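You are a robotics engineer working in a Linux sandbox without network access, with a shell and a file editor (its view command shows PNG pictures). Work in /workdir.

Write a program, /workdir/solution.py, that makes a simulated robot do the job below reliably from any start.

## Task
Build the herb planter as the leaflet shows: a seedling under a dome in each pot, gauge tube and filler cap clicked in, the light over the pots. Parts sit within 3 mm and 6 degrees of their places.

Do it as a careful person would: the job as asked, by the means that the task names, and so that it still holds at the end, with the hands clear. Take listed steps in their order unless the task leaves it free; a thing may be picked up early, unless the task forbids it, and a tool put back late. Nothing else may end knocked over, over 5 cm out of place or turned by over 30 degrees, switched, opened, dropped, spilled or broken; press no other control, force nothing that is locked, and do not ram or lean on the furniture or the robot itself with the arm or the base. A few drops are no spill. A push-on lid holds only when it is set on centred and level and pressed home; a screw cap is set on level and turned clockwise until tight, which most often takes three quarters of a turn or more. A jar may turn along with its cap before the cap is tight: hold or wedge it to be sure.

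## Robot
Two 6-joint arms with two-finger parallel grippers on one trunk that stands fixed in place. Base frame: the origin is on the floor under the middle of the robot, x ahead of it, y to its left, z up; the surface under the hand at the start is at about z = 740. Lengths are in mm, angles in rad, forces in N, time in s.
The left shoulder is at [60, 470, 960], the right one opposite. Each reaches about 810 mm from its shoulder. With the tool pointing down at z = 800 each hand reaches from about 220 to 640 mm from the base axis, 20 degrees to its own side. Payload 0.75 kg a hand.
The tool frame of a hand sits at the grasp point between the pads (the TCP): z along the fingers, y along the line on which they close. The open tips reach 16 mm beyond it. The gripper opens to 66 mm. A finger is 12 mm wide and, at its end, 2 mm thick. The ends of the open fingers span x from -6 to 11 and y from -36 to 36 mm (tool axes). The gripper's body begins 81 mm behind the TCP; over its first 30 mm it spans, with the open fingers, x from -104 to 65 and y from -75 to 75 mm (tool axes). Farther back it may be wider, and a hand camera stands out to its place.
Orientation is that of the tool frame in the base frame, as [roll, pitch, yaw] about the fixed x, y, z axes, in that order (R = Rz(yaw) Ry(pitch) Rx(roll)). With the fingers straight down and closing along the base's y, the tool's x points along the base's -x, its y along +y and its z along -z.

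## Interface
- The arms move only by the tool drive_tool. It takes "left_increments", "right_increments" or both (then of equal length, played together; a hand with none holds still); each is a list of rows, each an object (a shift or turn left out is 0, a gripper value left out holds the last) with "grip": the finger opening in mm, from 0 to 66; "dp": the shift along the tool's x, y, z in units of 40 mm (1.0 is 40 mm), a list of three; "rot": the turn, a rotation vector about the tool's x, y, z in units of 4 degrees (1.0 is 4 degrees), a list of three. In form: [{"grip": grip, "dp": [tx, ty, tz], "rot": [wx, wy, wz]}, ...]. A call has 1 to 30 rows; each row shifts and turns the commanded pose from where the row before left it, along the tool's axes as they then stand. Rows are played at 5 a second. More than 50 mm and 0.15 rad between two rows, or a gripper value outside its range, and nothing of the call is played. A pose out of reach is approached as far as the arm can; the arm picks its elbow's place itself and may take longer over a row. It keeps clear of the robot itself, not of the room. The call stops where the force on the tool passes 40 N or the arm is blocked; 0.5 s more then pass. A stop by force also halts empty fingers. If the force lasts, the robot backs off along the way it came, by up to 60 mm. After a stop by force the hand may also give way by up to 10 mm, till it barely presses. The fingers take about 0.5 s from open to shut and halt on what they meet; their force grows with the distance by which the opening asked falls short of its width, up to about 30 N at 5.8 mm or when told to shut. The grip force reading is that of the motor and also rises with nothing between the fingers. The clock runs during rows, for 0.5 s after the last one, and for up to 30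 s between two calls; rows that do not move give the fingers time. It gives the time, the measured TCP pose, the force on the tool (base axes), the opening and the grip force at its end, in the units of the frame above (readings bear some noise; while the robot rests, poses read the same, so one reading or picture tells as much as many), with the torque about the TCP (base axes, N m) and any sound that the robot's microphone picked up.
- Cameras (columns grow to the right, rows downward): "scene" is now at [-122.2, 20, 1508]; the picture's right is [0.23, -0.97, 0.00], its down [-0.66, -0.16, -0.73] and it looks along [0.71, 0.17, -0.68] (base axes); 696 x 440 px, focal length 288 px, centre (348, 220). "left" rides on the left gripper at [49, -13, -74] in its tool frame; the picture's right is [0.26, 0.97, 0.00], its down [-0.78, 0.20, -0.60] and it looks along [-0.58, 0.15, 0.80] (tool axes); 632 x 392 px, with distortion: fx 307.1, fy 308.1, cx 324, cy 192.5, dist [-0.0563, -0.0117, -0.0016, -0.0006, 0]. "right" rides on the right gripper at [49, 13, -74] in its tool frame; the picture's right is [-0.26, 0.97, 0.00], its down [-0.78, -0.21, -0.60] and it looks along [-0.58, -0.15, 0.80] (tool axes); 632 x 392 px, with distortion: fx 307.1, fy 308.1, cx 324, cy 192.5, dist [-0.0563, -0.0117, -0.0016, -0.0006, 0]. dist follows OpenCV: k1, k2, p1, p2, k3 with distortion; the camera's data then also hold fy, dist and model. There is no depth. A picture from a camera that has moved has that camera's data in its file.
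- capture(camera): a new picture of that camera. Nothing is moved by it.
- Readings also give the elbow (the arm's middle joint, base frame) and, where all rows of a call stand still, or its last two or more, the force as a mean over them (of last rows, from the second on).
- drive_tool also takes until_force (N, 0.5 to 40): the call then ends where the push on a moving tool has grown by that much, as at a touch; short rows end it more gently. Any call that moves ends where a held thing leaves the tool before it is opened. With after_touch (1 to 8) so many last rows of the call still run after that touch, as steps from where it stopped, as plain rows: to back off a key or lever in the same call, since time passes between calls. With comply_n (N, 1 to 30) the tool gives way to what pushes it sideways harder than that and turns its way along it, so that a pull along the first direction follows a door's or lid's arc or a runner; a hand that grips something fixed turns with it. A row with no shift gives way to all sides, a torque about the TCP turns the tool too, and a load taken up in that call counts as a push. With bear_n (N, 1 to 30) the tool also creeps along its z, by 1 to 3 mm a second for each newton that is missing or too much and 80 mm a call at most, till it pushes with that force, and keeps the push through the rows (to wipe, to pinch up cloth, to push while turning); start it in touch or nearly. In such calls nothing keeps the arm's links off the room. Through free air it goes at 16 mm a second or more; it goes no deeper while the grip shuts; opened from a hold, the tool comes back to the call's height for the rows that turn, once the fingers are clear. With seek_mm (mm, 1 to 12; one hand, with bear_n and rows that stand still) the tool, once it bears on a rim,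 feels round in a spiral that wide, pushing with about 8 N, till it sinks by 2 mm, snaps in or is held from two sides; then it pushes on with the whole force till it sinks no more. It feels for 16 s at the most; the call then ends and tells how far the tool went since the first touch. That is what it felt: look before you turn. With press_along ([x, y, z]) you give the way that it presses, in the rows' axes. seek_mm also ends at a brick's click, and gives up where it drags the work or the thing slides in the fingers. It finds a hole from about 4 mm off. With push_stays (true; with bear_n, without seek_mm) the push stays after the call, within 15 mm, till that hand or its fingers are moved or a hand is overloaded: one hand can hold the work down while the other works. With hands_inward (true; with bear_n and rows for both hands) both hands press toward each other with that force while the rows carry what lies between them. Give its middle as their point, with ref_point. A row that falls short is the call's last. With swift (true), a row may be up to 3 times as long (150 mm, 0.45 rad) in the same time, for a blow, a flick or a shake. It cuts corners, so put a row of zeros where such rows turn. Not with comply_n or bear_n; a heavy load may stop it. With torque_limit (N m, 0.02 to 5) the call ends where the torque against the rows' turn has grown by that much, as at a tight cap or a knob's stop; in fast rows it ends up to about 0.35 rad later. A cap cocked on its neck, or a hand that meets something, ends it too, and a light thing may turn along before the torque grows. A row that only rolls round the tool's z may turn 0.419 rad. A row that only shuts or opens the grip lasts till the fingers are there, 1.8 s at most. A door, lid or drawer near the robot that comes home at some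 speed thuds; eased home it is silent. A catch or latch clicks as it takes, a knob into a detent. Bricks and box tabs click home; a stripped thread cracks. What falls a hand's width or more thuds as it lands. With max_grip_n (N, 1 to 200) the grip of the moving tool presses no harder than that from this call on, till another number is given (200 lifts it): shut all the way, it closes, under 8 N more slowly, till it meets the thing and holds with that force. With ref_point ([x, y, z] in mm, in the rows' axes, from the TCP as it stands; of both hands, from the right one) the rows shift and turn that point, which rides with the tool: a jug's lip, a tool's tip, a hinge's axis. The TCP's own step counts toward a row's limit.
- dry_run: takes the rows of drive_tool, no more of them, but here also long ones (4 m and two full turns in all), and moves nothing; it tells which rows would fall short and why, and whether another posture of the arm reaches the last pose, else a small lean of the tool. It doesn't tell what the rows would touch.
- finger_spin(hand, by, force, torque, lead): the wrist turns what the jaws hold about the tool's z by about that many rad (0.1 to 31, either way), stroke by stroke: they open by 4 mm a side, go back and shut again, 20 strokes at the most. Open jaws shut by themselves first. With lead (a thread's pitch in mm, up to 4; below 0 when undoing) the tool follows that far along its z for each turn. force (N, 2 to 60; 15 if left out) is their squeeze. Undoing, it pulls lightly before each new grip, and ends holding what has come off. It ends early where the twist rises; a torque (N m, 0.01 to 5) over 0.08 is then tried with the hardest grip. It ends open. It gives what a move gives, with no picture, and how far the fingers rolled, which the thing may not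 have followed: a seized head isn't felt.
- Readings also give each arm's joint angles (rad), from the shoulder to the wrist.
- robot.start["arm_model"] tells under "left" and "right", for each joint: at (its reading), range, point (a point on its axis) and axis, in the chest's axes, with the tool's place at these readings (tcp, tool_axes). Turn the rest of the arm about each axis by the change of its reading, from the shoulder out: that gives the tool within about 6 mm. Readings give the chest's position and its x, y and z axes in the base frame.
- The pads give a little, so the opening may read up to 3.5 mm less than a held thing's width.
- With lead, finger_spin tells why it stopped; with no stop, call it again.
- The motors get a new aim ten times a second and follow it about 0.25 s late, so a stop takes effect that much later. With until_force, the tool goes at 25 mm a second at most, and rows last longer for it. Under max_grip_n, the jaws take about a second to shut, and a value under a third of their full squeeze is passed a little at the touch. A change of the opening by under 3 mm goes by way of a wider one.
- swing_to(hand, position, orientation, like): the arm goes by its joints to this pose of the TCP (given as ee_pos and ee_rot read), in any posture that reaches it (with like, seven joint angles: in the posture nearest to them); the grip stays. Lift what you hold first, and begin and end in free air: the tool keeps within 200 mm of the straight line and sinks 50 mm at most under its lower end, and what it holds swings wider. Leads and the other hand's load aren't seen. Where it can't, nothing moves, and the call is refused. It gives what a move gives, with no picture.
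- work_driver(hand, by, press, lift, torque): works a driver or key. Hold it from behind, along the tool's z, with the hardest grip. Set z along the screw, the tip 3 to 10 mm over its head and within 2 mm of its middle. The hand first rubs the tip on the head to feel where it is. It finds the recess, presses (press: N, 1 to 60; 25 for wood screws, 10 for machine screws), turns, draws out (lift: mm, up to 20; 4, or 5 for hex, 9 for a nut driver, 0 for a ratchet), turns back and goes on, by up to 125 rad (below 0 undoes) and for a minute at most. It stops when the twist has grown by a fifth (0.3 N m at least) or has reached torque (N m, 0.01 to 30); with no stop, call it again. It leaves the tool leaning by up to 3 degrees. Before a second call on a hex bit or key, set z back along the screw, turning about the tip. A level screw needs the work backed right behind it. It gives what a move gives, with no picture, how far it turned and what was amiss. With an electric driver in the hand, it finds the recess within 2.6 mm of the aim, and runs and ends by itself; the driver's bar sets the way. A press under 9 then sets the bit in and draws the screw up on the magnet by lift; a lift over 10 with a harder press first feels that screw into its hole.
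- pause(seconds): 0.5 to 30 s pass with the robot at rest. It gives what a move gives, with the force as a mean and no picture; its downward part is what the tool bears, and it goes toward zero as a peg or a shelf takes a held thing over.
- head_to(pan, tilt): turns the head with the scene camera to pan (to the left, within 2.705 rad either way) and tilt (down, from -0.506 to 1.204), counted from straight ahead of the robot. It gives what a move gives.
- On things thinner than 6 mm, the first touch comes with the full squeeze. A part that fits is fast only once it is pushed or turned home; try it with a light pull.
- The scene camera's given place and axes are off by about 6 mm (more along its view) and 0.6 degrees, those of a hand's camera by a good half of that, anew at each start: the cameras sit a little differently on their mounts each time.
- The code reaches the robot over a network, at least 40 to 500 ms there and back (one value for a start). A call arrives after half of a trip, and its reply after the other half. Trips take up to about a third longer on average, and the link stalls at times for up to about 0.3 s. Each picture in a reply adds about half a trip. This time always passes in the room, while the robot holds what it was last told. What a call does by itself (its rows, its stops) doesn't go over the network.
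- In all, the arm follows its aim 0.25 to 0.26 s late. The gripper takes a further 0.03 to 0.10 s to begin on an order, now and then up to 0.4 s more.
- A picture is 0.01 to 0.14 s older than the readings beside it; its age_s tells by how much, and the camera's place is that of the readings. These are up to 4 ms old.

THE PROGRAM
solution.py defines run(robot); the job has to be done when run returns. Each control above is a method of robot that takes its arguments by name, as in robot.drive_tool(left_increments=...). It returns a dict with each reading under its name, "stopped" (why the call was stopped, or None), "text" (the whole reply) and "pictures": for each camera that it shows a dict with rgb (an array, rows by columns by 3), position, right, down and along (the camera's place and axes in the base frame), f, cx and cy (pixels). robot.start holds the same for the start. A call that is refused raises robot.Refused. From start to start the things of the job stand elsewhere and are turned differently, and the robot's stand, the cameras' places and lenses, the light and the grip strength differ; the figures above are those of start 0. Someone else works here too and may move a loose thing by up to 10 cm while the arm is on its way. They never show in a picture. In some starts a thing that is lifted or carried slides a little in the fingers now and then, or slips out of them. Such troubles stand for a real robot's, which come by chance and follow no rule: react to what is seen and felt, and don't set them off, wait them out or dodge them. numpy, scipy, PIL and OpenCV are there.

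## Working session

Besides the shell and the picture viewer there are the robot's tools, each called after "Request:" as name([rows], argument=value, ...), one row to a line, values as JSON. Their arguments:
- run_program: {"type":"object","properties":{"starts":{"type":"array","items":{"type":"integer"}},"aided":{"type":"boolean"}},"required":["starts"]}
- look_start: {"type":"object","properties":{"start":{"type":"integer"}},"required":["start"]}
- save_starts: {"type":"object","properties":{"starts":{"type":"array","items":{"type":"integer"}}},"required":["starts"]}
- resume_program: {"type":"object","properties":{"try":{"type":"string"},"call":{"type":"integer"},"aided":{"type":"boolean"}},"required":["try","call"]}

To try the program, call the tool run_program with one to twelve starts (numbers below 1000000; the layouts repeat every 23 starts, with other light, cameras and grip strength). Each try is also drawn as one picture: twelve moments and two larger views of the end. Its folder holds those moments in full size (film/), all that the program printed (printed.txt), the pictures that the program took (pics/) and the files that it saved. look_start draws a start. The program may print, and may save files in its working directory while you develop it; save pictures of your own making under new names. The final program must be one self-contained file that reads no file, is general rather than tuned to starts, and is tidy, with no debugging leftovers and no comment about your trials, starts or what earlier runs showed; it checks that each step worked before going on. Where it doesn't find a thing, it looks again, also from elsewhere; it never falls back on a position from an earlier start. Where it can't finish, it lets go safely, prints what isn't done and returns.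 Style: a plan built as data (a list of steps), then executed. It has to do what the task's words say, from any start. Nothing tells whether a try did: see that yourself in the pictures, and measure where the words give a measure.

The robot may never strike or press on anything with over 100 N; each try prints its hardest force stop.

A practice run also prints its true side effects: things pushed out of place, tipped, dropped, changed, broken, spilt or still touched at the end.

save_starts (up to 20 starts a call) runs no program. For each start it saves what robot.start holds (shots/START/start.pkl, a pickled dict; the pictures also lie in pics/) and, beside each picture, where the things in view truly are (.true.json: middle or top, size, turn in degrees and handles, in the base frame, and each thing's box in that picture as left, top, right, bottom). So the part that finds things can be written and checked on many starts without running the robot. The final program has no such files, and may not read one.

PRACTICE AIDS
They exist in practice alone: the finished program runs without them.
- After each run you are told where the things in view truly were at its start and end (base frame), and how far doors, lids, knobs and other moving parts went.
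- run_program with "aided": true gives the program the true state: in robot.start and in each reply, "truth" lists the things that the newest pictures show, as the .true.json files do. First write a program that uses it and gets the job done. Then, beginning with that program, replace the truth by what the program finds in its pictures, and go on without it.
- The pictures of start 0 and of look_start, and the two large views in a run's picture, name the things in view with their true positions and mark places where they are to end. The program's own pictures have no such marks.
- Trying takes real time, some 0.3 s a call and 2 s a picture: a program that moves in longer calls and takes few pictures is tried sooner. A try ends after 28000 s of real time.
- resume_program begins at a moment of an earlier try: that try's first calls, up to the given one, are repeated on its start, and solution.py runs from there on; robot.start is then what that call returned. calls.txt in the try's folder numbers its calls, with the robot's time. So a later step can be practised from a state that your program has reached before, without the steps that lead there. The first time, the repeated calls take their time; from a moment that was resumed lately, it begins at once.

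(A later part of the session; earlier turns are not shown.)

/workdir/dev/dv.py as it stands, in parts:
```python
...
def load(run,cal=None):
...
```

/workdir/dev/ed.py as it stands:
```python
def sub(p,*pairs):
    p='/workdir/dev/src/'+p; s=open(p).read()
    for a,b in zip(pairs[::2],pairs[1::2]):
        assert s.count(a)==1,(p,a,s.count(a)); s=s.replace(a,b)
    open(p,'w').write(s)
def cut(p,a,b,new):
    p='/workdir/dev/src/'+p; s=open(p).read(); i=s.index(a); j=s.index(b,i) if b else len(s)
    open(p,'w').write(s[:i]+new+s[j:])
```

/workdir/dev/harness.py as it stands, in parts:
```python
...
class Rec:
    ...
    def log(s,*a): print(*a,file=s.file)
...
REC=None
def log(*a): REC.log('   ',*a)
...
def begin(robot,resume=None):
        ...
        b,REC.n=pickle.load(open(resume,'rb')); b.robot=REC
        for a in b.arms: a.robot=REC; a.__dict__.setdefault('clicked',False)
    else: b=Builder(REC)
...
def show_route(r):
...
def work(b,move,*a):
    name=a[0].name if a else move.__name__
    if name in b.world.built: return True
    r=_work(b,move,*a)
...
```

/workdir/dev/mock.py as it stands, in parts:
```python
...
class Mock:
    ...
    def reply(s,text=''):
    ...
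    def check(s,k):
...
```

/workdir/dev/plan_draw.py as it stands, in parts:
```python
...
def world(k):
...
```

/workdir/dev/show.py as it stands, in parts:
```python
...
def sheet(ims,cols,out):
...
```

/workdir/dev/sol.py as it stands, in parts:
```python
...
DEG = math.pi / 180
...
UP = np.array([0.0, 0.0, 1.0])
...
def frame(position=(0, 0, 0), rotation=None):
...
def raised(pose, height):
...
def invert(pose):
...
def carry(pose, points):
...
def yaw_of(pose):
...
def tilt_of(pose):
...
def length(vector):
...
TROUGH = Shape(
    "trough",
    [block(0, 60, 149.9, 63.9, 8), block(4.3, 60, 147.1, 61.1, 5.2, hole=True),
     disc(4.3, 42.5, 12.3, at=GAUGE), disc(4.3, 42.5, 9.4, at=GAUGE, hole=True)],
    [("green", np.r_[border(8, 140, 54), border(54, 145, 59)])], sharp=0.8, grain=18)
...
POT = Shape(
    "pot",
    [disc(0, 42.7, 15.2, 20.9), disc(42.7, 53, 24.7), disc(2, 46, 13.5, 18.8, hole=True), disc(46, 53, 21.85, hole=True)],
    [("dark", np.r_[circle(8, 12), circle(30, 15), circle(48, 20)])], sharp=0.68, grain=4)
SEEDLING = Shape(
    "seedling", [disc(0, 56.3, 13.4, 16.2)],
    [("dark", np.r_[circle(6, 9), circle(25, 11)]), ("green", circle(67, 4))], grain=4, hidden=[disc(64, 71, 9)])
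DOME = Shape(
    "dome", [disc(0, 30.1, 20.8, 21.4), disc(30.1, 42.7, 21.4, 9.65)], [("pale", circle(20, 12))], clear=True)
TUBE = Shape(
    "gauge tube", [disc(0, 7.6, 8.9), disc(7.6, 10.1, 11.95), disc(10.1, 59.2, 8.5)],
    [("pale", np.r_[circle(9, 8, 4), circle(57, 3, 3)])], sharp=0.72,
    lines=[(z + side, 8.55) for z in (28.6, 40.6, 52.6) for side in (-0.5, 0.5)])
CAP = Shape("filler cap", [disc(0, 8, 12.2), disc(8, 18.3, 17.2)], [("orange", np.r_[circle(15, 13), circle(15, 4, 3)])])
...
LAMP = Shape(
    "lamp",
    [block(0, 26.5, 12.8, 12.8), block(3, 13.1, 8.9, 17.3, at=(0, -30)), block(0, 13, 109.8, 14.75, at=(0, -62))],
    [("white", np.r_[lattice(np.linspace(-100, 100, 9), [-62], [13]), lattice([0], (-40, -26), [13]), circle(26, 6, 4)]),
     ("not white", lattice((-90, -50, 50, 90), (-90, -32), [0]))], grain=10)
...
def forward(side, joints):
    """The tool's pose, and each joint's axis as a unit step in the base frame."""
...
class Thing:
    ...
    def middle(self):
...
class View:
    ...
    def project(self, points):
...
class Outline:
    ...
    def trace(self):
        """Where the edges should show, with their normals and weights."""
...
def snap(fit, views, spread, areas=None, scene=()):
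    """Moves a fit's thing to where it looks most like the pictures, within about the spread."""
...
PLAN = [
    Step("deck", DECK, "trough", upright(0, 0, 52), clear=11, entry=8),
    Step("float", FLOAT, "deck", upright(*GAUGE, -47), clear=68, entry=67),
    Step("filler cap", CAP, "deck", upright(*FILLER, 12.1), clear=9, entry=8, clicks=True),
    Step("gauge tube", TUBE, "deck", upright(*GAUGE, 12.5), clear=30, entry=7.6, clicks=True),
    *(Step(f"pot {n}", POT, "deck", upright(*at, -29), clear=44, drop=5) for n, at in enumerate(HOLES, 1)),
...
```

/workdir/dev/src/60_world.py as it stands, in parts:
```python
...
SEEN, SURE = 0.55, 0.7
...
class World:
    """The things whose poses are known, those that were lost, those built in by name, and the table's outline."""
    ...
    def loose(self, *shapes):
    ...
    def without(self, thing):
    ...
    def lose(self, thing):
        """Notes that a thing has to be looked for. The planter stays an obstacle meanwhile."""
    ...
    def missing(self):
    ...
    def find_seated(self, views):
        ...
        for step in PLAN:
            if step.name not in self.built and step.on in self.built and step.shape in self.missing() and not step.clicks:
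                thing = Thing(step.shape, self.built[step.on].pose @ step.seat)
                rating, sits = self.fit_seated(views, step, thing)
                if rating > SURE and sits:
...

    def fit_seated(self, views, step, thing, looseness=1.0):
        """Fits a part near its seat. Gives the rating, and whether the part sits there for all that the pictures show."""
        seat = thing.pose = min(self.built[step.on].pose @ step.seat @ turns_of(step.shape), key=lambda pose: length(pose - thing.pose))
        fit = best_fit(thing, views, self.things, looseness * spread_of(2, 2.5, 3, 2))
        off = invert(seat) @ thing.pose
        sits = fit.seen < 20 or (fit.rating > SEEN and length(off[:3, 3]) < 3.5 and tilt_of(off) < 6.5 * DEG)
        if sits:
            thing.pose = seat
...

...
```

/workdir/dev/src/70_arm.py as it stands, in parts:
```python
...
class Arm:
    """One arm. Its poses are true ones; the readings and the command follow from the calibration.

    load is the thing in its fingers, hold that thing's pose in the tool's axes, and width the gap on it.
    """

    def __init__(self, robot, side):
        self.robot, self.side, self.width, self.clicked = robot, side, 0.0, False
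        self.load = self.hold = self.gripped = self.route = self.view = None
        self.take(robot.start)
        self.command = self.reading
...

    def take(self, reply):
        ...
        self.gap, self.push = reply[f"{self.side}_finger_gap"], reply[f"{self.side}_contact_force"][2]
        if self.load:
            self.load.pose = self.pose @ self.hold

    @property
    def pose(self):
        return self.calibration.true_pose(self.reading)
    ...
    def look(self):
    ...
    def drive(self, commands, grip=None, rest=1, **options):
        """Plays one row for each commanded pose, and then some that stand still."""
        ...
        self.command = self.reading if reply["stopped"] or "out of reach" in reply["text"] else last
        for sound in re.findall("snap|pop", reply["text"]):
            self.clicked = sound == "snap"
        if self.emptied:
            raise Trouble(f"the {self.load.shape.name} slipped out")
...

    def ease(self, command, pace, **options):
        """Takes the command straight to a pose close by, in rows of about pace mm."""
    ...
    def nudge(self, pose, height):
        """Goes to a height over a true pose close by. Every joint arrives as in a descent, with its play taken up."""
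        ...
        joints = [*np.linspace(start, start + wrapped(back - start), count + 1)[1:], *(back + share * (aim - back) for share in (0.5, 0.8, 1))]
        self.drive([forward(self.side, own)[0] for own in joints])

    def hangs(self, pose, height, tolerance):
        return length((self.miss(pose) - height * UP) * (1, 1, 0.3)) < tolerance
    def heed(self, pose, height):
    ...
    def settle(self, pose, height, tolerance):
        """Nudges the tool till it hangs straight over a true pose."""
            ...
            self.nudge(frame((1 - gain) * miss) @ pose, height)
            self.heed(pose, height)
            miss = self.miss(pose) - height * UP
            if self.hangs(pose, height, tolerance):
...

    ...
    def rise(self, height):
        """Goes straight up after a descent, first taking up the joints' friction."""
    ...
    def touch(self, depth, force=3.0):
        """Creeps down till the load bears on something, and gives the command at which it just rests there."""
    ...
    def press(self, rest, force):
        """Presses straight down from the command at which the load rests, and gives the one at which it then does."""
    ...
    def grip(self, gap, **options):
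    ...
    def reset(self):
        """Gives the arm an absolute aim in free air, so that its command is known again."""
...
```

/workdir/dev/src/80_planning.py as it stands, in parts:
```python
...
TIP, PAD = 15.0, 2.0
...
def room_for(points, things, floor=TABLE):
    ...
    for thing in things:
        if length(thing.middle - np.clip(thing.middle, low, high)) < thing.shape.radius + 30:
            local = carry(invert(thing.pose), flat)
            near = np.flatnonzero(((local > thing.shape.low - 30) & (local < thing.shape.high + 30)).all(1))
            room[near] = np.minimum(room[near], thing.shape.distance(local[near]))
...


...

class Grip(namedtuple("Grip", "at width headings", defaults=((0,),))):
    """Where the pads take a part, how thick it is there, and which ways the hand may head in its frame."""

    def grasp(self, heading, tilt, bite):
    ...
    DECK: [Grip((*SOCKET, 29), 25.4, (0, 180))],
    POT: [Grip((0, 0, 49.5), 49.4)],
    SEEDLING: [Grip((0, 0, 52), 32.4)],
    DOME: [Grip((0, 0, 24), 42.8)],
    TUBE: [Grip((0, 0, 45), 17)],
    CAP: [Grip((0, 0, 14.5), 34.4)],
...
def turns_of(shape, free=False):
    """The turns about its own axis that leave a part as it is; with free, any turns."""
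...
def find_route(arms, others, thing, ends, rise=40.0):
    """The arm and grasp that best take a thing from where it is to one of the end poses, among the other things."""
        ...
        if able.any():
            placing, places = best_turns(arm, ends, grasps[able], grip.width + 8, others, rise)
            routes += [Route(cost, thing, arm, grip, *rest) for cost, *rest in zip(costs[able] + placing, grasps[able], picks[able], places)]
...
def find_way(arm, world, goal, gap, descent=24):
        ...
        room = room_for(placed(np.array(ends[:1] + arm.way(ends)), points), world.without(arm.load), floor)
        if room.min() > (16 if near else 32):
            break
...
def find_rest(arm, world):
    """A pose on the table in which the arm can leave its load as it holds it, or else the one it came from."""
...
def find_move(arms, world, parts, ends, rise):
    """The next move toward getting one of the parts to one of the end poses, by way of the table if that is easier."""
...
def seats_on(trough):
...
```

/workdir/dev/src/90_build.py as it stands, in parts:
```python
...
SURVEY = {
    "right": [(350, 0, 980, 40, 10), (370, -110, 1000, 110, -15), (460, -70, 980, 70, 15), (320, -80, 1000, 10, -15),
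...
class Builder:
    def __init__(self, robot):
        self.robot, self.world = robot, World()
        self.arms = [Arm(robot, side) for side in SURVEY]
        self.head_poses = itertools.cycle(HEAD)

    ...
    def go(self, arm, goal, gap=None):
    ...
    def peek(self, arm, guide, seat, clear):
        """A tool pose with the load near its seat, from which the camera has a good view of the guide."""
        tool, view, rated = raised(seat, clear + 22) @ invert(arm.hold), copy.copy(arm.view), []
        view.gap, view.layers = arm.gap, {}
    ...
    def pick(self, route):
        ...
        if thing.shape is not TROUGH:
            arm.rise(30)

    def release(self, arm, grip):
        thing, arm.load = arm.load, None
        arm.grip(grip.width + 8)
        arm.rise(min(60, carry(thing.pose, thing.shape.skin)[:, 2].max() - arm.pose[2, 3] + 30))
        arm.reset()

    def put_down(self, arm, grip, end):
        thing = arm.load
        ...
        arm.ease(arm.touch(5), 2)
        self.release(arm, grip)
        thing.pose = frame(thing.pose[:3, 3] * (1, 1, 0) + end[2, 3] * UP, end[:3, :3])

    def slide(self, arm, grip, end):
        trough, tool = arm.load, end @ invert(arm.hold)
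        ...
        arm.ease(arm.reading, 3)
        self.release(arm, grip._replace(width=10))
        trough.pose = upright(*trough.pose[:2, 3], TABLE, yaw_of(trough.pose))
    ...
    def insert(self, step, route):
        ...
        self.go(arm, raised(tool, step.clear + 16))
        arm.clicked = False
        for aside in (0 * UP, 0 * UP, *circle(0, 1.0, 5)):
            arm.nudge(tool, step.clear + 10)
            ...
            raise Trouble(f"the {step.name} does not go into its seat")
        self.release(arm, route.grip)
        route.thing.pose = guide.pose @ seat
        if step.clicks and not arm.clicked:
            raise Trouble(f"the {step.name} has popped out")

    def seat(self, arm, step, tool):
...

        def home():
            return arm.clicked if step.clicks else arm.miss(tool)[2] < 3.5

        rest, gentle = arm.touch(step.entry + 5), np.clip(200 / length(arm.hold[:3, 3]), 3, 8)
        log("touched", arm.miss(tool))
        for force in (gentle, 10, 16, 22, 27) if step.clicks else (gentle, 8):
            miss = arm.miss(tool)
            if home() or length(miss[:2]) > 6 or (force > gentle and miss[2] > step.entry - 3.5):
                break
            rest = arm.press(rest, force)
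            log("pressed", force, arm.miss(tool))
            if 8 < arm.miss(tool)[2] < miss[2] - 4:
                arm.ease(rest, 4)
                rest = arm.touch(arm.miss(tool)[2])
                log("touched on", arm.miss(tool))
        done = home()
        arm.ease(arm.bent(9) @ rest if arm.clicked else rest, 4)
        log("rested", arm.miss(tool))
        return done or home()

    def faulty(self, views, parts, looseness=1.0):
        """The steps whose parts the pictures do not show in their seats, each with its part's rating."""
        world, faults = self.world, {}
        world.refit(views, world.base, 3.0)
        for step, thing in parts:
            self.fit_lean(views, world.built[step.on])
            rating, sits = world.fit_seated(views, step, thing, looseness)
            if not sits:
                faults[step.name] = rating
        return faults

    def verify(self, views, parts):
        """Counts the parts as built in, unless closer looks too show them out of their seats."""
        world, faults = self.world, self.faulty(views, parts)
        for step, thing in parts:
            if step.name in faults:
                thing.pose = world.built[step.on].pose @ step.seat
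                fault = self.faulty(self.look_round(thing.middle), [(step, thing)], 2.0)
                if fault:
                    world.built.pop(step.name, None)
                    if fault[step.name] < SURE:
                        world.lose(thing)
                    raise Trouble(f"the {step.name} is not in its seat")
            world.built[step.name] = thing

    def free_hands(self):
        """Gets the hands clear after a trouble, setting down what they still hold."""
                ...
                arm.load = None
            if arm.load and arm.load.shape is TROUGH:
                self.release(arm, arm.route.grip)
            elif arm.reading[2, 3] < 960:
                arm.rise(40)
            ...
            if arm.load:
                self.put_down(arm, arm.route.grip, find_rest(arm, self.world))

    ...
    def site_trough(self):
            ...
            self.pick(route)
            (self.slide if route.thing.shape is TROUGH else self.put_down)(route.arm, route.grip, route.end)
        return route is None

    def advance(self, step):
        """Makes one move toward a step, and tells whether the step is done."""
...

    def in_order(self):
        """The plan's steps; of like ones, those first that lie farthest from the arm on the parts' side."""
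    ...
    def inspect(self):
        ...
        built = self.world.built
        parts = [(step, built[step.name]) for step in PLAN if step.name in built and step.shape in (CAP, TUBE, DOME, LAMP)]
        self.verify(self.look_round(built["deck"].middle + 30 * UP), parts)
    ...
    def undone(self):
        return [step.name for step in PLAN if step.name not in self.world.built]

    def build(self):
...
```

```bash
cd /workdir/dev; for s in 46 48 55 60 61 63 64 65 67 68; do echo "== $s"; sed -n '/route.*filler cap True/,/CHECKPOINT gauge tube/p' /workdir/runs/033_start$s/trace.txt | grep -E "route|touched|pressed|rested|snap|pop|verdict" | cut -c1-130 | sed -E 's/\{.*\}//; s/ q \[.*//' | tr -s ' ' | head -22 | tr '\n' ';' ; echo; done
```

```text
== 46
 route 3.1 filler cap True right tilt 24; touched [1.1 2. 7.9]; pressed 8.0 [-0.7 -1.4 3.7];259 593s r 7 [393.9 96.1 827.7] F [ 5.7 8.7 11.7] gap 32.1 33.0 heard: snap; pressed 10 [-0.6 -1.5 3. ]; rested [-0.6 -1.5 3. ]; verdict filler cap rating 1.04 True; route 0.0 gauge tube True right tilt 0;289 647s r 14 [ 390.9 -124.5 859.9] F [ 0.4 -1.4 10.5] gap 15.4 33.0 heard: sn; touched [0.3 1.2 1.2]; rested [0.3 1.1 1.2]; verdict gauge tube rating 1.10 False; verdict gauge tube rating 0.99 True;
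== 48
 route 2.0 filler cap True right tilt 16; touched [0.2 1.1 2. ]; pressed 8.0 [-0.7 -1.1 1.2]; pressed 10 [-1. -1.3 1.1]; pressed 16 [-1.3 -1.7 1. ];175 472s r 9 [307.6 93.1 832.1] F [ 4.4 7.8 18.1] gap 32.2 32.5 heard: snap; pressed 22 [-1.6 -1.6 0.7]; rested [-1.4 -1.4 0.6]; verdict filler cap rating 1.03 True; route 1.6 gauge tube True right tilt 24; touched [1.1 1.7 5.2];205 539s r 6 [506.8 -13.2 864.9] F [0.1 0.9 2.8] gap 15.7 33.2 heard: snap; pressed 3.6433796701483594 [-0.1 -0.4 0.8]; rested [-0.1 -0.8 0.7]; verdict gauge tube rating 1.18 True;
== 55
 route 5.8 filler cap True right tilt 39; touched [1. 2.9 8.7]; pressed 8.0 [-1.6 -2. 3.4];197 446s r 8 [365. 163.5 832.8] F [ 2.5 6.3 15.2] gap 32.3 27.6 heard: snap; pressed 10 [-1.1 -1.6 2. ]; rested [-1. -1.5 1.9]; route 0.1 filler cap True left tilt 0;212 476s l 9 [377.7 155.9 849.7] F [ 0.8 -0.1 -4.3] gap 32.7 28.0 heard: pop | stops so far: 1, the hardest at 40 N; touched [ 0.6 -0.7 0.8]; pressed 8.0 [0. 0.2 0.8]; pressed 10 [-0.3 0.4 0.8];222 494s l 7 [376.8 155.6 829.1] F [ 4.4 -3.1 12.1] gap 32.7 28.3 heard: snap | stops so far: 1, the hardest at 40 N; pressed 16 [-0.5 0.5 -0. ]; rested [-0.5 0.4 -0. ]; verdict filler cap rating 0.99 True; route 0.0 gauge tube True right tilt 0;252 552s r 14 [373.5 -59.9 857.3] F [ 0.1 -1.2 2.4] gap 15.6 28.4 heard: snap |; touched [0.5 0.9 1. ]; rested [-1.1 -0.6 0.9]; verdict gauge tube rating 1.02 True;
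== 60
 route 1.0 filler cap True right tilt 8; touched [0.8 2.5 1.1]; pressed 8.0 [-0.3 0.4 0.8]; pressed 10 [-0.4 0.5 0.7];180 414s r 9 [264. 68.1 820.5] F [ 5.7 10.8 14.1] gap 32.8 21.6 heard: snap; pressed 16 [-1. -1.1 -2.2]; rested [-1.1 -1.3 -2.6]; verdict filler cap rating 0.97 True; route 4.1 gauge tube True right tilt 39; touched [1.6 2.6 6.7];217 488s r 7 [481.9 78. 859.6] F [6.1 5.5 3.9] gap 15.0 22.0 heard: snap; pressed 3.835014775371391 [-0.2 -0.8 1.8]; rested [-0. -0.6 1.8]; verdict gauge tube rating 0.99 True;
== 61
 route 0.3 filler cap True right tilt 8; touched [0.6 1.7 0.7]; pressed 8.0 [-0.5 -0.6 1.1]; pressed 10 [-0.4 -0.5 0.9];234 565s r 8 [315. 32. 830.] F [ 2.3 5.9 11.7] gap 32.2 33.2 heard: snap; pressed 16 [-0.4 -0.5 0. ]; rested [-0.3 -0.3 -0.2]; verdict filler cap rating 1.03 True; route 5.5 gauge tube False right tilt 0; route 2.5 gauge tube True left tilt 32; touched [ 0.6 -1. 5.8]; pressed 3.838772844297358 [-3.9 1.5 2.7];281 666s l 9 [418. 242.1 854.7] F [ 3.9 -2.2 11.4] gap 15.8 33.0 heard: snap; pressed 10 [-3.8 0.9 0.8]; rested [-3.7 0.9 0.8];284 671s l 11 [415.3 244.5 886.2] F [ 0. 0.2 -5.2] gap 24.8 0.1 heard: pop; TROUBLE the gauge tube has popped out; route 0.0 gauge tube True left tilt 0;296 692s l 3 [422.2 228.6 860.9] F [0.6 0. 6.4] gap 15.6 32.7 heard: snap; verdict pot 1 rating 0.50 False; verdict pot 2 rating 0.42 False; verdict pot 3 rating 0.42 False;
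== 63
 route 3.6 filler cap True right tilt 24; touched [0.7 1.3 3.1]; pressed 8.0 [-0.5 -0.9 3.2];175 404s r 6 [347.8 125.6 832.3] F [2.3 4.4 9. ] gap 32.4 23.0 heard: snap; pressed 10 [-0.6 -0.6 2.2]; rested [-0.8 -0.6 2.2]; verdict filler cap rating 1.02 True; route 0.2 gauge tube True right tilt 8; touched [1.1 2.9 6.7]; pressed 3.7183642780036146 [-1.6 -0.2 3.6];211 473s r 9 [455.6 -69.7 861.3] F [ 2.9 2.4 13.9] gap 15.6 22.9 heard: snap; pressed 10 [-1.2 -0.9 1.3]; rested [-1.2 -0.9 1.3]; verdict gauge tube rating 1.14 True;
== 64
 route 4.8 filler cap True right tilt 32; touched [0.9 0.9 1.5];180 406s r 11 [384.8 127.7 830.5] F [-0.6 0.2 8.5] gap 32.2 29.7 heard: snap; pressed 7.9285780157089745 [ 0.1 -0.6 0.3]; rested [ 0. -1. 0.3]; verdict filler cap rating 1.06 True; route 1.8 gauge tube True right tilt 24;214 473s r 14 [442.9 -86.7 860.6] F [-1. -1.6 5.3] gap 16.0 29.0 heard: snap; touched [0.9 0.5 0.3]; rested [-0.1 -1.2 0.2]; verdict gauge tube rating 1.15 True;
== 65
 route 6.5 filler cap True right tilt 39; touched [-0.3 -0.2 6. ]; pressed 8.0 [-1.9 -2.9 5.3]; rested [-1.6 -1.7 5.1]; touched [-0.4 0.8 5.7]; pressed 8.0 [-2. -1.4 4.7]; rested [-1. -0.2 4.6]; touched [0.1 2.1 8.5]; pressed 8.0 [-1.6 -0.8 4.7]; rested [-0.8 0.3 4.3]; touched [1.1 2.3 5.6]; pressed 8.0 [0.5 0.5 5.8]; rested [1.3 2. 5.8]; touched [ 1.3 3.5 11.2]; pressed 8.0 [-0.4 0.4 11.1]; rested [-0.2 0.9 11.3]; touched [-0.4 1.7 11.3]; pressed 8.0 [-1.5 0.1 11.1]; rested [-1. 1.3 11.3]; touched [ 1.2 2.3 11. ]; pressed 8.0 [-0.3 0.2 10.8]; rested [ 0.1 1.4 10.9];
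== 67
 route 3.6 filler cap True right tilt 24; touched [1.4 1.5 5.8]; pressed 8.0 [-0.5 -1.4 2.2]; pressed 10 [-0.7 -1.5 1.9];172 402s r 10 [337.7 143.3 832.5] F [ 8. 17.5 15.7] gap 32.6 33.0 heard: snap; pressed 16 [-0.7 -1.2 1.3]; rested [-0.4 -1.3 1.2]; verdict filler cap rating 1.08 True; route 1.7 gauge tube True right tilt 24;208 471s r 14 [461.1 -41.7 866.9] F [-1.3 -2.4 7.3] gap 15.7 33.2 heard: snap; touched [1.2 0.1 1.1]; rested [-0.6 -0.5 0.8]; verdict gauge tube rating 1.17 True;
== 68
 route 2.5 filler cap True right tilt 24; touched [0.8 0.7 1.6];175 384s r 10 [379.5 72.8 827.9] F [-1.4 -1.8 7.9] gap 32.5 20.9 heard: snap; pressed 8.0 [ 0.8 -1. 0.6]; rested [ 0.8 -1. 0.6]; verdict filler cap rating 1.06 True; route 0.2 gauge tube True right tilt 8;203 436s r 14 [ 433.5 -141.7 859.7] F [-0.1 -1.2 3.7] gap 16.0 21.4 heard: snap; touched [ 1.8 1.2 -0.7]; rested [ 0.8 -0.2 -0.3]; verdict gauge tube rating 1.18 False; verdict gauge tube rating 1.11 True;
```

```bash
cd /workdir/dev; grep -n "refit gauge tube\|load gauge tube" -B1 /workdir/runs/033_start62/trace.txt | grep capture | head; python - <<'E'
import cv2,glob,re,numpy as np
from show import sheet
ims=[]
for run in ('033_start62','033_start55','033_start68'):
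    t=open(f'/workdir/runs/{run}/trace.txt').read().split('\n')
    ns=[int(t[i-1].split()[0]) for i,l in enumerate(t) if 'refit gauge tube' in l and 'capture' in t[i-1]]
    import pickle,sys
    from harness import *
    for n in ns[:2]:
        v,th=pickle.load(open(f'/workdir/runs/{run}/v{n:04d}.pkl','rb'))
        p=[p for nme,p in th if nme=='gauge tube'][0]; u=v.project(carry(p,np.array([0,0,45.]))).astype(int)
        im=cv2.copyMakeBorder(v.rgb[...,::-1],70,70,70,70,0)[u[1]:u[1]+140,u[0]:u[0]+140]
        ims.append(cv2.resize(im,None,fx=3,fy=3,interpolation=cv2.INTER_CUBIC))
sheet(ims,3,'/tmp/v.png')
E
```

```text
266-172 capture right
271-175 capture right
282-182 capture right
288-185 capture rightTraceback (most recent call last):
  File "<stdin>", line 10, in <module>
FileNotFoundError: [Errno 2] No such file or directory: '/workdir/runs/<function run at 0x7f4773cea840>/v0172.pkl'
```

View /tmp/v.png

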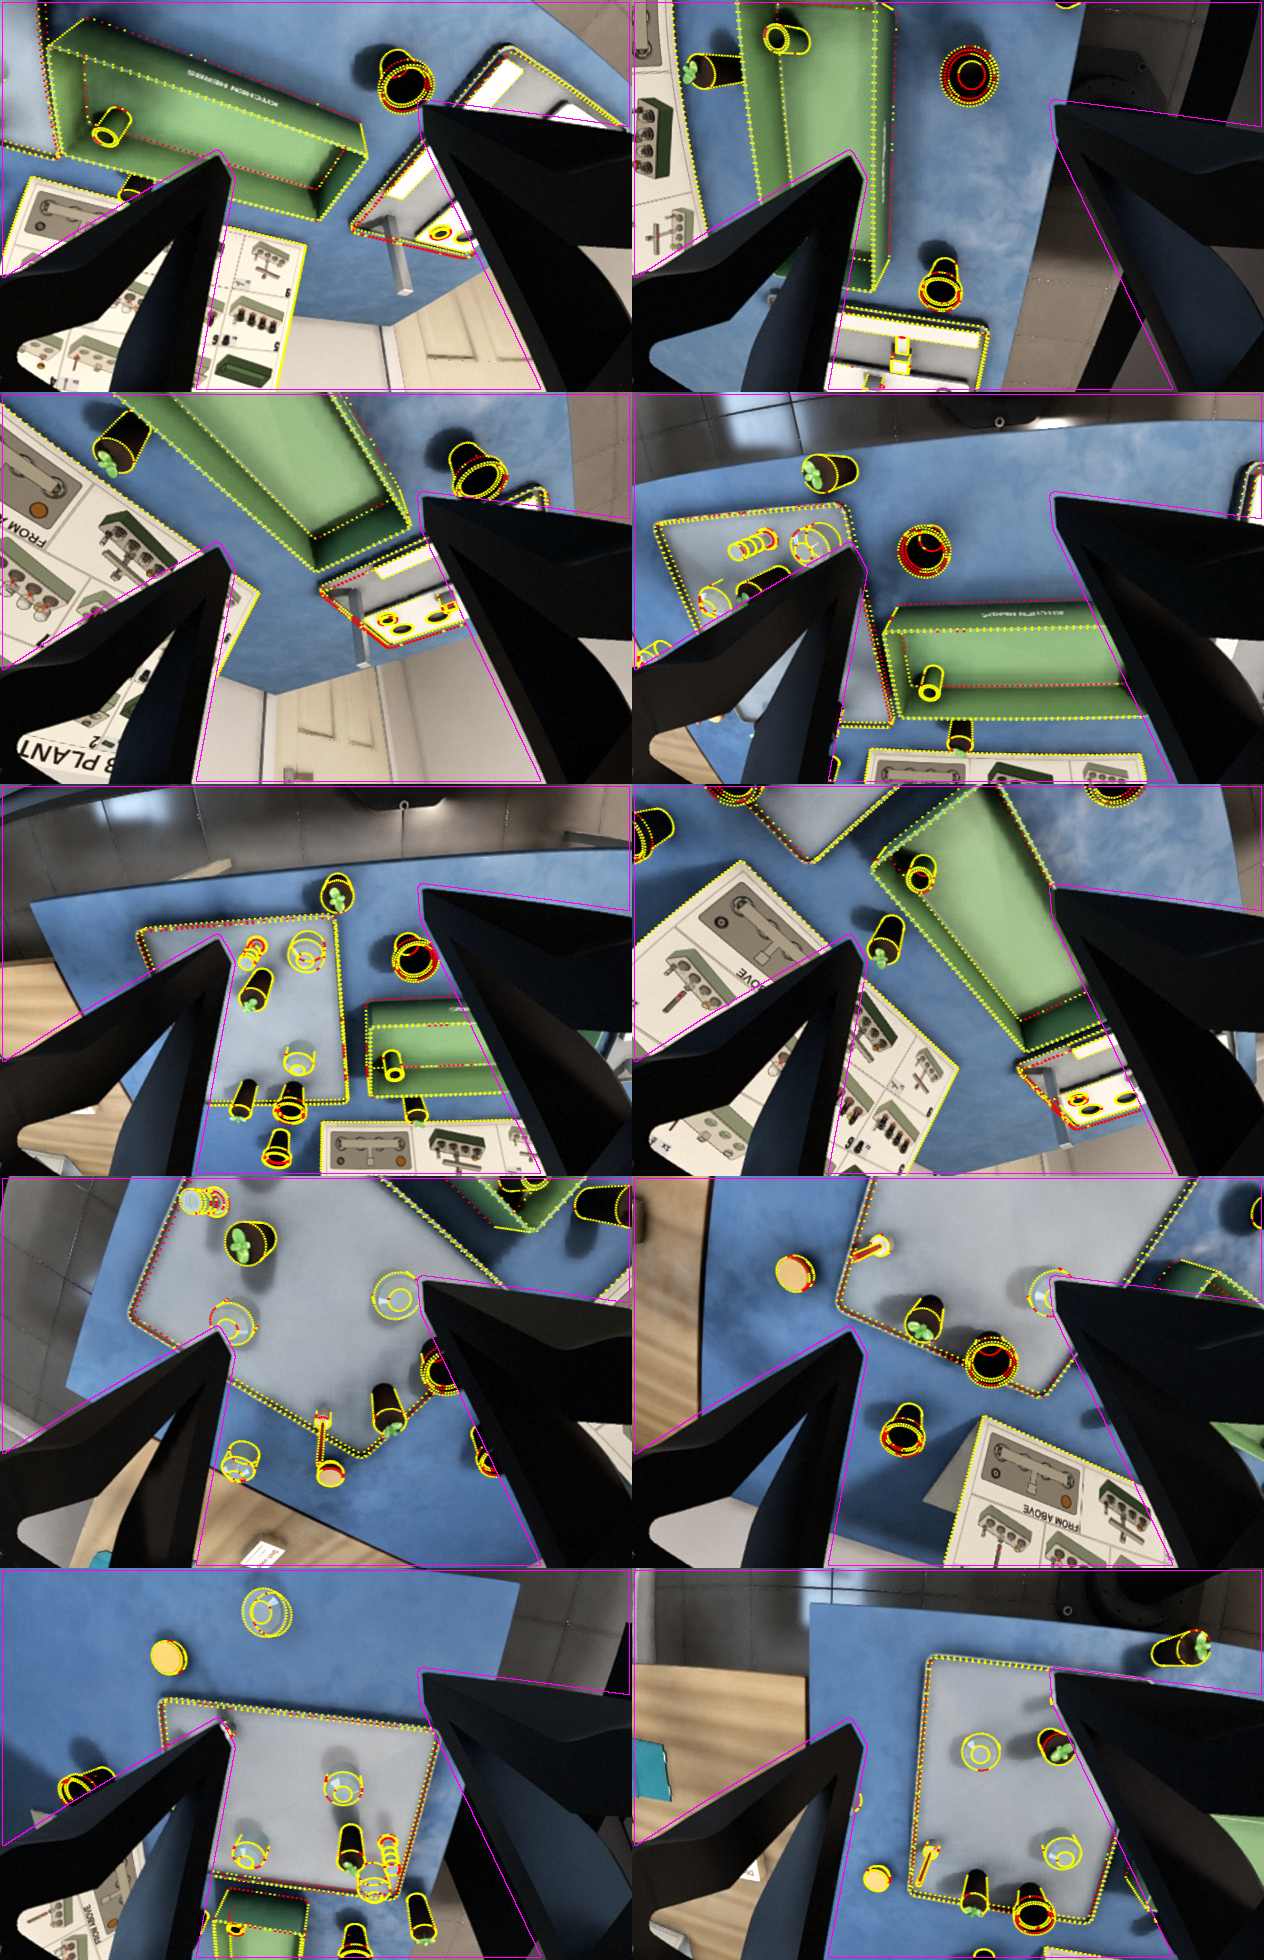

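```bash
cd /workdir/dev; python - <<'E'
import cv2,glob,re,numpy as np,pickle
from show import sheet
from harness import *
ims=[]
for rn in ('033_start62','033_start55','033_start68'):
    t=open(f'/workdir/runs/{rn}/trace.txt').read().split('\n')
    ns=[int(t[i-1].split()[0]) for i,l in enumerate(t) if 'refit gauge tube' in l and 'capture' in t[i-1]]
    for n in ns[:2]:
        v,th=pickle.load(open(f'/workdir/runs/{rn}/v{n:04d}.pkl','rb'))
        p=[p for nme,p in th if nme=='gauge tube'][0]; u=v.project(carry(p,np.array([0,0,45.]))).astype(int)
        im=cv2.copyMakeBorder(v.rgb[...,::-1],70,70,70,70,0)[u[1]:u[1]+140,u[0]:u[0]+140]
        ims.append(cv2.resize(im,None,fx=2,fy=2,interpolation=cv2.INTER_CUBIC))
sheet(ims,3,'/tmp/v.png')
E
```

```text
(no output)
```

View /tmp/v.png

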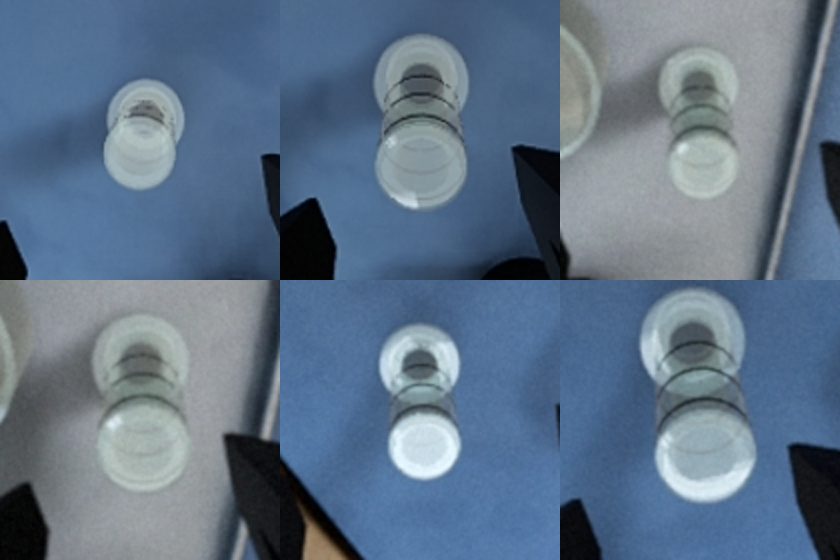

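```bash
cd /workdir/dev; python - <<'E'
from ed import *
sub('60_world.py',
'''        seat = thing.pose = min(self.built[step.on].pose @ step.seat @ turns_of(step.shape), key=lambda pose: length(pose - thing.pose))
''','''        seat = thing.pose = self.built[step.on].pose @ step.seat
''',
'''        sits = fit.seen < 20 or (fit.rating > SEEN and length(off[:3, 3]) < 3.5 and tilt_of(off) < 6.5 * DEG)
''','''        near = length(off[:3, 3] * (1, 1, 0.5 if step.clicks else 1)) < 3.5 and tilt_of(off) < 6.5 * DEG
        sits = fit.seen < 20 or (fit.rating > SEEN and near)
''',
''' and step.shape in self.missing() and not step.clicks:
                thing = Thing(step.shape, self.built[step.on].pose @ step.seat)
''',''' and step.shape in self.missing():
                thing = Thing(step.shape, None)
''')
sub('70_arm.py',
'''    load is the thing in its fingers, hold that thing's pose in the tool's axes, and width the gap on it.
    """

    def __init__(self, robot, side):
        self.robot, self.side, self.width, self.clicked = robot, side, 0.0, False
''','''    load is the thing in its fingers, hold that thing's pose in the tool's axes, and width the gap on it.
    Catches that are heard to snap in or pop out are added to sounds, with the place of the hand.
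    """

    def __init__(self, robot, side, sounds):
        self.robot, self.side, self.sounds, self.width = robot, side, sounds, 0.0
''',
'''        if self.load:
            self.load.pose = self.pose @ self.hold

    @property
    def pose''','''        self.sounds += [(sound, self.reading[:3, 3]) for sound in re.findall(r"\\b(snap|pop)", reply["text"])]
        if self.load:
            self.load.pose = self.pose @ self.hold

    @property
    def pose''',
'''        for sound in re.findall("snap|pop", reply["text"]):
            self.clicked = sound == "snap"
''','',
'''        self.drive([forward(self.side, own)[0] for own in joints])
''','''        self.drive([forward(self.side, own)[0] for own in joints])
        self.heed(pose, height)
''',
'''            self.heed(pose, height)
            miss = self.miss''','''            miss = self.miss''')
sub('80_planning.py',
'''thing.shape.radius + 30:''','''thing.shape.radius + 45:''',
'''((local > thing.shape.low - 30) & (local < thing.shape.high + 30))''','''((local > thing.shape.low - 45) & (local < thing.shape.high + 45))''',
'''class Grip(namedtuple("Grip", "at width headings", defaults=((0,),))):
    """Where the pads take a part, how thick it is there, and which ways the hand may head in its frame."""
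''','''class Grip(namedtuple("Grip", "at width headings play", defaults=((0,), 16))):
    """Where the pads take a part, how thick it is there, which ways the hand may head, and how far it opens to let go."""
''',
'''    POT: [Grip((0, 0, 49.5), 49.4)],
    SEEDLING: [Grip((0, 0, 52), 32.4)],
    DOME: [Grip((0, 0, 24), 42.8)],
''','''    POT: [Grip((0, 0, 49.5), 49.4, play=8)],
    SEEDLING: [Grip((0, 0, 52), 32.4, play=10)],
    DOME: [Grip((0, 0, 24), 42.8, play=10)],
''',
'grasps[able], grip.width + 8, others','grasps[able], grip.width + grip.play, others',
'''(16 if near else 32)''','''(28 if near else 40)''')
sub('90_build.py',
'''        self.robot, self.world = robot, World()
        self.arms = [Arm(robot, side) for side in SURVEY]
''','''        self.robot, self.world, self.sounds = robot, World(), []
        self.arms = [Arm(robot, side, self.sounds) for side in SURVEY]
''',
'raised(seat, clear + 22) @ invert(arm.hold)','raised(seat, clear + 30) @ invert(arm.hold)',
'''    def release(self, arm, grip):
        thing, arm.load = arm.load, None
        arm.grip(grip.width + 8)
''','''    def release(self, arm):
        thing, arm.load = arm.load, None
        arm.grip(arm.route.grip.width + arm.route.grip.play)
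''',
'def put_down(self, arm, grip, end):','def put_down(self, arm, end):',
'''        self.release(arm, grip)
''','''        self.release(arm)
''',
'def slide(self, arm, grip, end):','def slide(self, arm, end):',
'self.release(arm, grip._replace(width=10))','self.release(arm)',
'''        arm.clicked = False
''','',
'''        self.release(arm, route.grip)
        route.thing.pose = guide.pose @ seat
        if step.clicks and not arm.clicked:
            raise Trouble(f"the {step.name} has popped out")
''','''        self.release(arm)
        route.thing.pose = guide.pose @ seat
''',
'''            if arm.load and arm.load.shape is TROUGH:
                self.release(arm, arm.route.grip)
''','''            if arm.load and (arm.load.shape is TROUGH or length((arm.load.pose - arm.route.end)[:3, 3]) < 6):
                self.world.lose(arm.load)
                self.release(arm)
''',
'self.put_down(arm, arm.route.grip, find_rest(arm, self.world))','self.put_down(arm, find_rest(arm, self.world))',
'(route.arm, route.grip, route.end)\n        return route is None','(route.arm, route.end)\n        return route is None',
'''step.shape in (CAP, TUBE, DOME, LAMP)]''','''step.shape in (DOME, LAMP)]''',
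'''        return [step.name for step in PLAN if step.name not in self.world.built]
''','''        return [step.name for step in PLAN if not self.done(step)]
''',
'''        world, faults = self.world, self.faulty(views, parts)
        for step, thing in parts:
            if step.name in faults:
                thing.pose = world.built[step.on].pose @ step.seat
''','''        world, faults = self.world, self.faulty(views, parts)
        for step, thing in parts:
            if step.name in faults:
                thing.pose = world.built[step.on].pose @ step.seat
''')
cut('90_build.py','        def home():','    def faulty(','''        rest, gentle = arm.touch(step.entry + 5), np.clip(200 / length(arm.hold[:3, 3]), 3, 8)
        log("touched", arm.miss(tool))
        for force in (gentle, 8):
            miss = arm.miss(tool)
            if miss[2] < 3.5 or self.clicked(step) or length(miss[:2]) > 6 or (force > gentle and miss[2] > step.entry - 3.5):
                break
            rest = arm.press(rest, force)
            log("pressed", force, arm.miss(tool))
            if 8 < arm.miss(tool)[2] < miss[2] - 4:
                arm.ease(rest, 4)
                rest = arm.touch(arm.miss(tool)[2])
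                log("touched on", arm.miss(tool))
        height = arm.miss(tool)[2]
        arm.ease(rest, 4)
        log("rested", arm.miss(tool))
        return self.clicked(step) or min(height, arm.miss(tool)[2]) < (step.entry - 2 if step.clicks else 3.5)

    def clicked(self, step):
        """Whether the last that was heard of a step's catch is its snap."""
        seats = seats_on(self.world.built["trough"].pose)
        catches = [other for other in PLAN if other.clicks]
        own = [sound for sound, place in self.sounds if min(catches, key=lambda other: length(seats[other.name][:3, 3] - place)) is step]
        return own[-1:] == ["snap"]

    def press_home(self, step):
        """Presses on a part's top with the shut fingertips, harder and harder till it clicks."""
        thing = self.world.built[step.name]
        route = find_route(self.arms, self.world.without(thing), thing, thing.pose @ turns_of(thing.shape))
        if not route:
            raise Trouble(f"no hand reaches the {step.name}")
        arm, attitude = route.arm, (route.start @ route.grasp)[:3, :3]
        poke = invert(thing.pose) @ frame(carry(thing.pose, thing.shape.high * UP), attitude) @ frame((-6, 0, -TIP))
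        self.go(arm, raised(thing.pose @ poke, 34), 2)
        arm.nudge(thing.pose @ poke, 26)
        self.confirm(arm.look(), self.world.base, 3.0)
        arm.settle(thing.pose @ poke, 14, 1.5)
        rest = arm.touch(14)
        log("poked", arm.miss(thing.pose @ poke))
        for force in (10, 16, 22, 28):
            if not self.clicked(step):
                rest = arm.press(rest, force)
                log("pressed", force, arm.miss(thing.pose @ poke))
        arm.ease(rest, 4)
        arm.rise(30)
        arm.reset()

''')
cut('90_build.py','    def advance(','    def in_order(','''    def bring(self, step):
        """Moves a part for a step: into its seat, or else to where it can be taken better."""
        seat = self.world.built[step.on].pose @ step.seat
        ends = raised(seat, step.drop) @ turns_of(step.shape)
        route = find_move(self.arms, self.world, self.world.loose(step.shape), ends, step.clear + 16 - step.drop)
        if not route:
            raise Trouble(f"no grasp takes the {step.name} to its seat")
        show_route(route)
        self.pick(route)
        if route.final:
            self.insert(step, route)
            self.check(step, route.thing, route.arm)
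        else:
            self.put_down(route.arm, route.end)

    def done(self, step):
        return step.name in self.world.built and (self.clicked(step) or not step.clicks)

    def advance(self, step):
        """Makes one move toward a step, and tells whether the step is done."""
        if step.name not in self.world.built:
            self.bring(step)
        elif not self.done(step):
            self.press_home(step)
        return self.done(step)

''')
sub('90_build.py',
'''        arm.rise(30)
        arm.reset()

''','''        arm.rise(30)
        arm.reset()
        self.check(step, thing, arm)

''',
'''    def free_hands(self):''','''    def check(self, step, thing, arm):
        """Counts the part that an arm has just left as built in, if its click was heard or a look shows it in its seat."""
        if self.clicked(step):
            self.world.built[step.name] = thing
        else:
            self.verify([self.look_at(arm, thing, arm.pose)], [(step, thing)])

    def free_hands(self):''')
s=open('harness.py').read()
s=s.replace("if name in b.world.built: return True","if a and b.done(a[0]): return True")
s=s.replace("for a in b.arms: a.robot=REC; a.__dict__.setdefault('clicked',False)","""if not hasattr(b,'sounds'): b.sounds=[('snap',b.world.built[n].pose[:3,3]) for n in ('filler cap','gauge tube') if n in b.world.built]
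        for a in b.arms: a.robot=REC; a.sounds=b.sounds""")
open('harness.py','w').write(s)
E
python build.py; python -c "import harness"; grep -n "CHECKPOINT" /workdir/runs/033_start66/trace.txt; tail -5 /workdir/runs/033_start66/printed.txt
```

```text
43:    CHECKPOINT survey 42
77:    CHECKPOINT site_trough 63
322:    CHECKPOINT deck 195
376:    CHECKPOINT float 226
432:    CHECKPOINT filler cap 256
453:    CHECKPOINT withdraw 263
Trying again, since no grasp takes the gauge tube to its seat.
Trying again, since no grasp takes the gauge tube to its seat.
Trying again, since no grasp takes the gauge tube to its seat.
FAILED gauge tube
undone ['gauge tube', 'pot 1', 'pot 2', 'pot 3', 'pot 4', 'seedling 1', 'seedling 2', 'seedling 3', 'seedling 4', 'dome 1', 'dome 2', 'dome 3', 'dome 4', 'post', 'lamp'] cpu 157
```

```bash
cd /workdir/dev; cat > t60.py <<'E'
from harness import *
b,n=pickle.load(open('/workdir/runs/033_start66/cp_filler_cap.pkl','rb'))
w=b.world
for t in w.things: print(t.shape.name,t.middle.round(),round(yaw_of(t.pose)/DEG),round(tilt_of(t.pose)/DEG))
print(w.lost, w.missing())
E
python t60.py; sed -n 1,60p /workdir/runs/033_start66/trace.txt | grep -v capture | cut -c1-200 | tail -22; cat plan_draw.py | head -40
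```

```text
trough [368.  41. 770.] 0 0
leaflet [750. 103. 854.] 3 30
deck [368.  41. 816.] 0 0
lamp [392. 346. 758.] 8 0
tray [423. 426. 746.] 8 0
tray [ 423. -175.  746.] -1 0
pot [ 282. -215.  771.] 1 0
pot [ 514. -103.  770.] 2 0
seedling [ 651. -283.  776.] 2 0
seedling [ 607. -347.  775.] 0 0
seedling [ 509. -349.  776.] 1 0
filler cap [256.  79. 813.] 75 0
float [480.  80. 789.] 45 0
post [557. 371. 808.] 9 0
dome [ 310. -411.  762.] 2 0
dome [ 430. -394.  761.] -4 0
dome [ 414. -258.  765.] 2 0
dome [ 368. -163.  766.] -2 0
pot [385. -80. 771.] 0 0
pot [307. -80. 771.] 0 0
seedling [ 487. -219.  780.] 9 0
gauge tube [752. 303. 748.] -3 94
[] []
32 62s l 14  [ 439.6  140.5 1010.4] F [-6.5  8.1 -3.2] gap 66.0 0.0 
34 67s l 18  [ 413.4  356.9 1043. ] F [ 7.7 -3.9  0.8] gap 66.0 0.0 
36 70s l 15  [ 539.1  438.3 1016.2] F [-10.2  -0.3  -2.7] gap 66.0 0.0 
38 73s l 7  [449.9 450.1 980.6] F [9.1 0.2 0.8] gap 66.0 0.0 
40 76s l 12  [400.6 379.5 974.5] F [ 5.9 -2.7  0.8] gap 66.0 0.0 
42 79s l 13  [ 170.7  559.9 1014.3] F [2.  2.2 2. ] gap 66.0 0.2 
    CHECKPOINT survey 42
    route 0.0 trough False left tilt 0 q [0.64, 0.77, 1.29, 0.0, 1.08, 0.04] [0.86, 0.67, 1.48, -0.0, 0.99, 0.86]
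43 114s l 19  [460.2 167.  867.4] F [0.1 0.5 2.5] gap 66.0 0.1 
    refit trough step [ 0.  0. -0.] [-0.8  0.3  0. ] doubt [0.1 0.1 0.1] [0.5 0.4 0.3] rating 0.89 seen 193 vs truth 
45 116s l 6  [475.4 156.9 839.9] F [-2.2  1.2  2.1] gap 18.2 0.0 
46 118s l 6  [478.1 161.9 830.6] F [-4.2  2.8  0.9] gap 18.2 0.1 
    miss [ 1.9  1.5 -1.6] [0.1 0.1 0.1]
    refit trough step [0.  0.  0.1] [-0.4  0.4  0. ] doubt [0.1 0.1 0.1] [1.1 0.8 0.4] rating 0.94 seen 86 vs truth 
48 120s l 7  [476.7 160.4 826.3] F [ 1.6 -0.7  1.3] gap 18.2 0.0 
    miss [ 0.8 -0.6  1.1] [-0.1 -0.3 -0.2]
49 122s l 5  [474.9 161.4 818.3] F [ 1.2 -0.3  2.3] gap 18.2 0.1 
    lowered [-1.   0.4  2.2]
50 124s l 6  [474.9 161.2 805.1] F [-1.4  0.7  2.8] gap 18.2 0.0 
    lowered [-1.1  0.2 -0.7]
51 125s l 5  [477.4 159.8 795.8] F [ 1.  -0.5  2.5] gap 18.2 0.0 
    lowered [ 1.2 -1.4  0.2]
from dv import *
SH={s.name:s for s in STOCK}
def world(k):
    T,C,cal=pickle.load(open(f'/workdir/dev/worlds/w{k}.pkl','rb')); W=World(); W.corners=C; W.things=[Thing(SH[n],p) for n,p in T]; return W
COL={'trough':(0,160,0),'deck':(90,90,90),'lamp':(200,0,200),'tray':(180,180,180),'leaflet':(0,200,200),'pot':(0,0,0),'seedling':(0,90,140),'dome':(255,120,0),'gauge tube':(255,0,255),'filler cap':(0,150,255),'float':(0,0,255),'post':(120,0,120)}
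def topview(W,extra=(),res=3.6,label=''):
    im=np.full((int(760/res),int(1400/res),3),255,'u1'); px=lambda p:np.rint(np.c_[(750-p[:,1])/res,(900-p[:,0])/res]).astype('i4')
    cv2.polylines(im,[px(W.corners)],True,(200,120,60))
    for s in SHOULDER.values():
        for r in (570,700): cv2.circle(im,px(s[None])[0].tolist(),int(r/res),(200,220,255))
    for t,c in [(t,COL[t.shape.name]) for t in W.things]+[(t,(0,0,255)) for t in extra]:
        cv2.polylines(im,[cv2.convexHull(px(carry(t.pose,t.shape.skin)))],True,c)
        if t.shape in(TROUGH,DECK):
            for q in (GAUGE,SOCKET): cv2.circle(im,px(carry(t.pose,[(*q,0)]))[0].tolist(),2,c)
    cv2.putText(im,label,(3,14),0,.5,(0,0,0)); return im
if __name__=='__main__':
    ks=[k for k in range(23) if os.path.exists(f'/workdir/dev/worlds/w{k}.pkl')]
    sheet([topview(world(k),label=str(k)) for k in ks],4,'/tmp/top.png')
```

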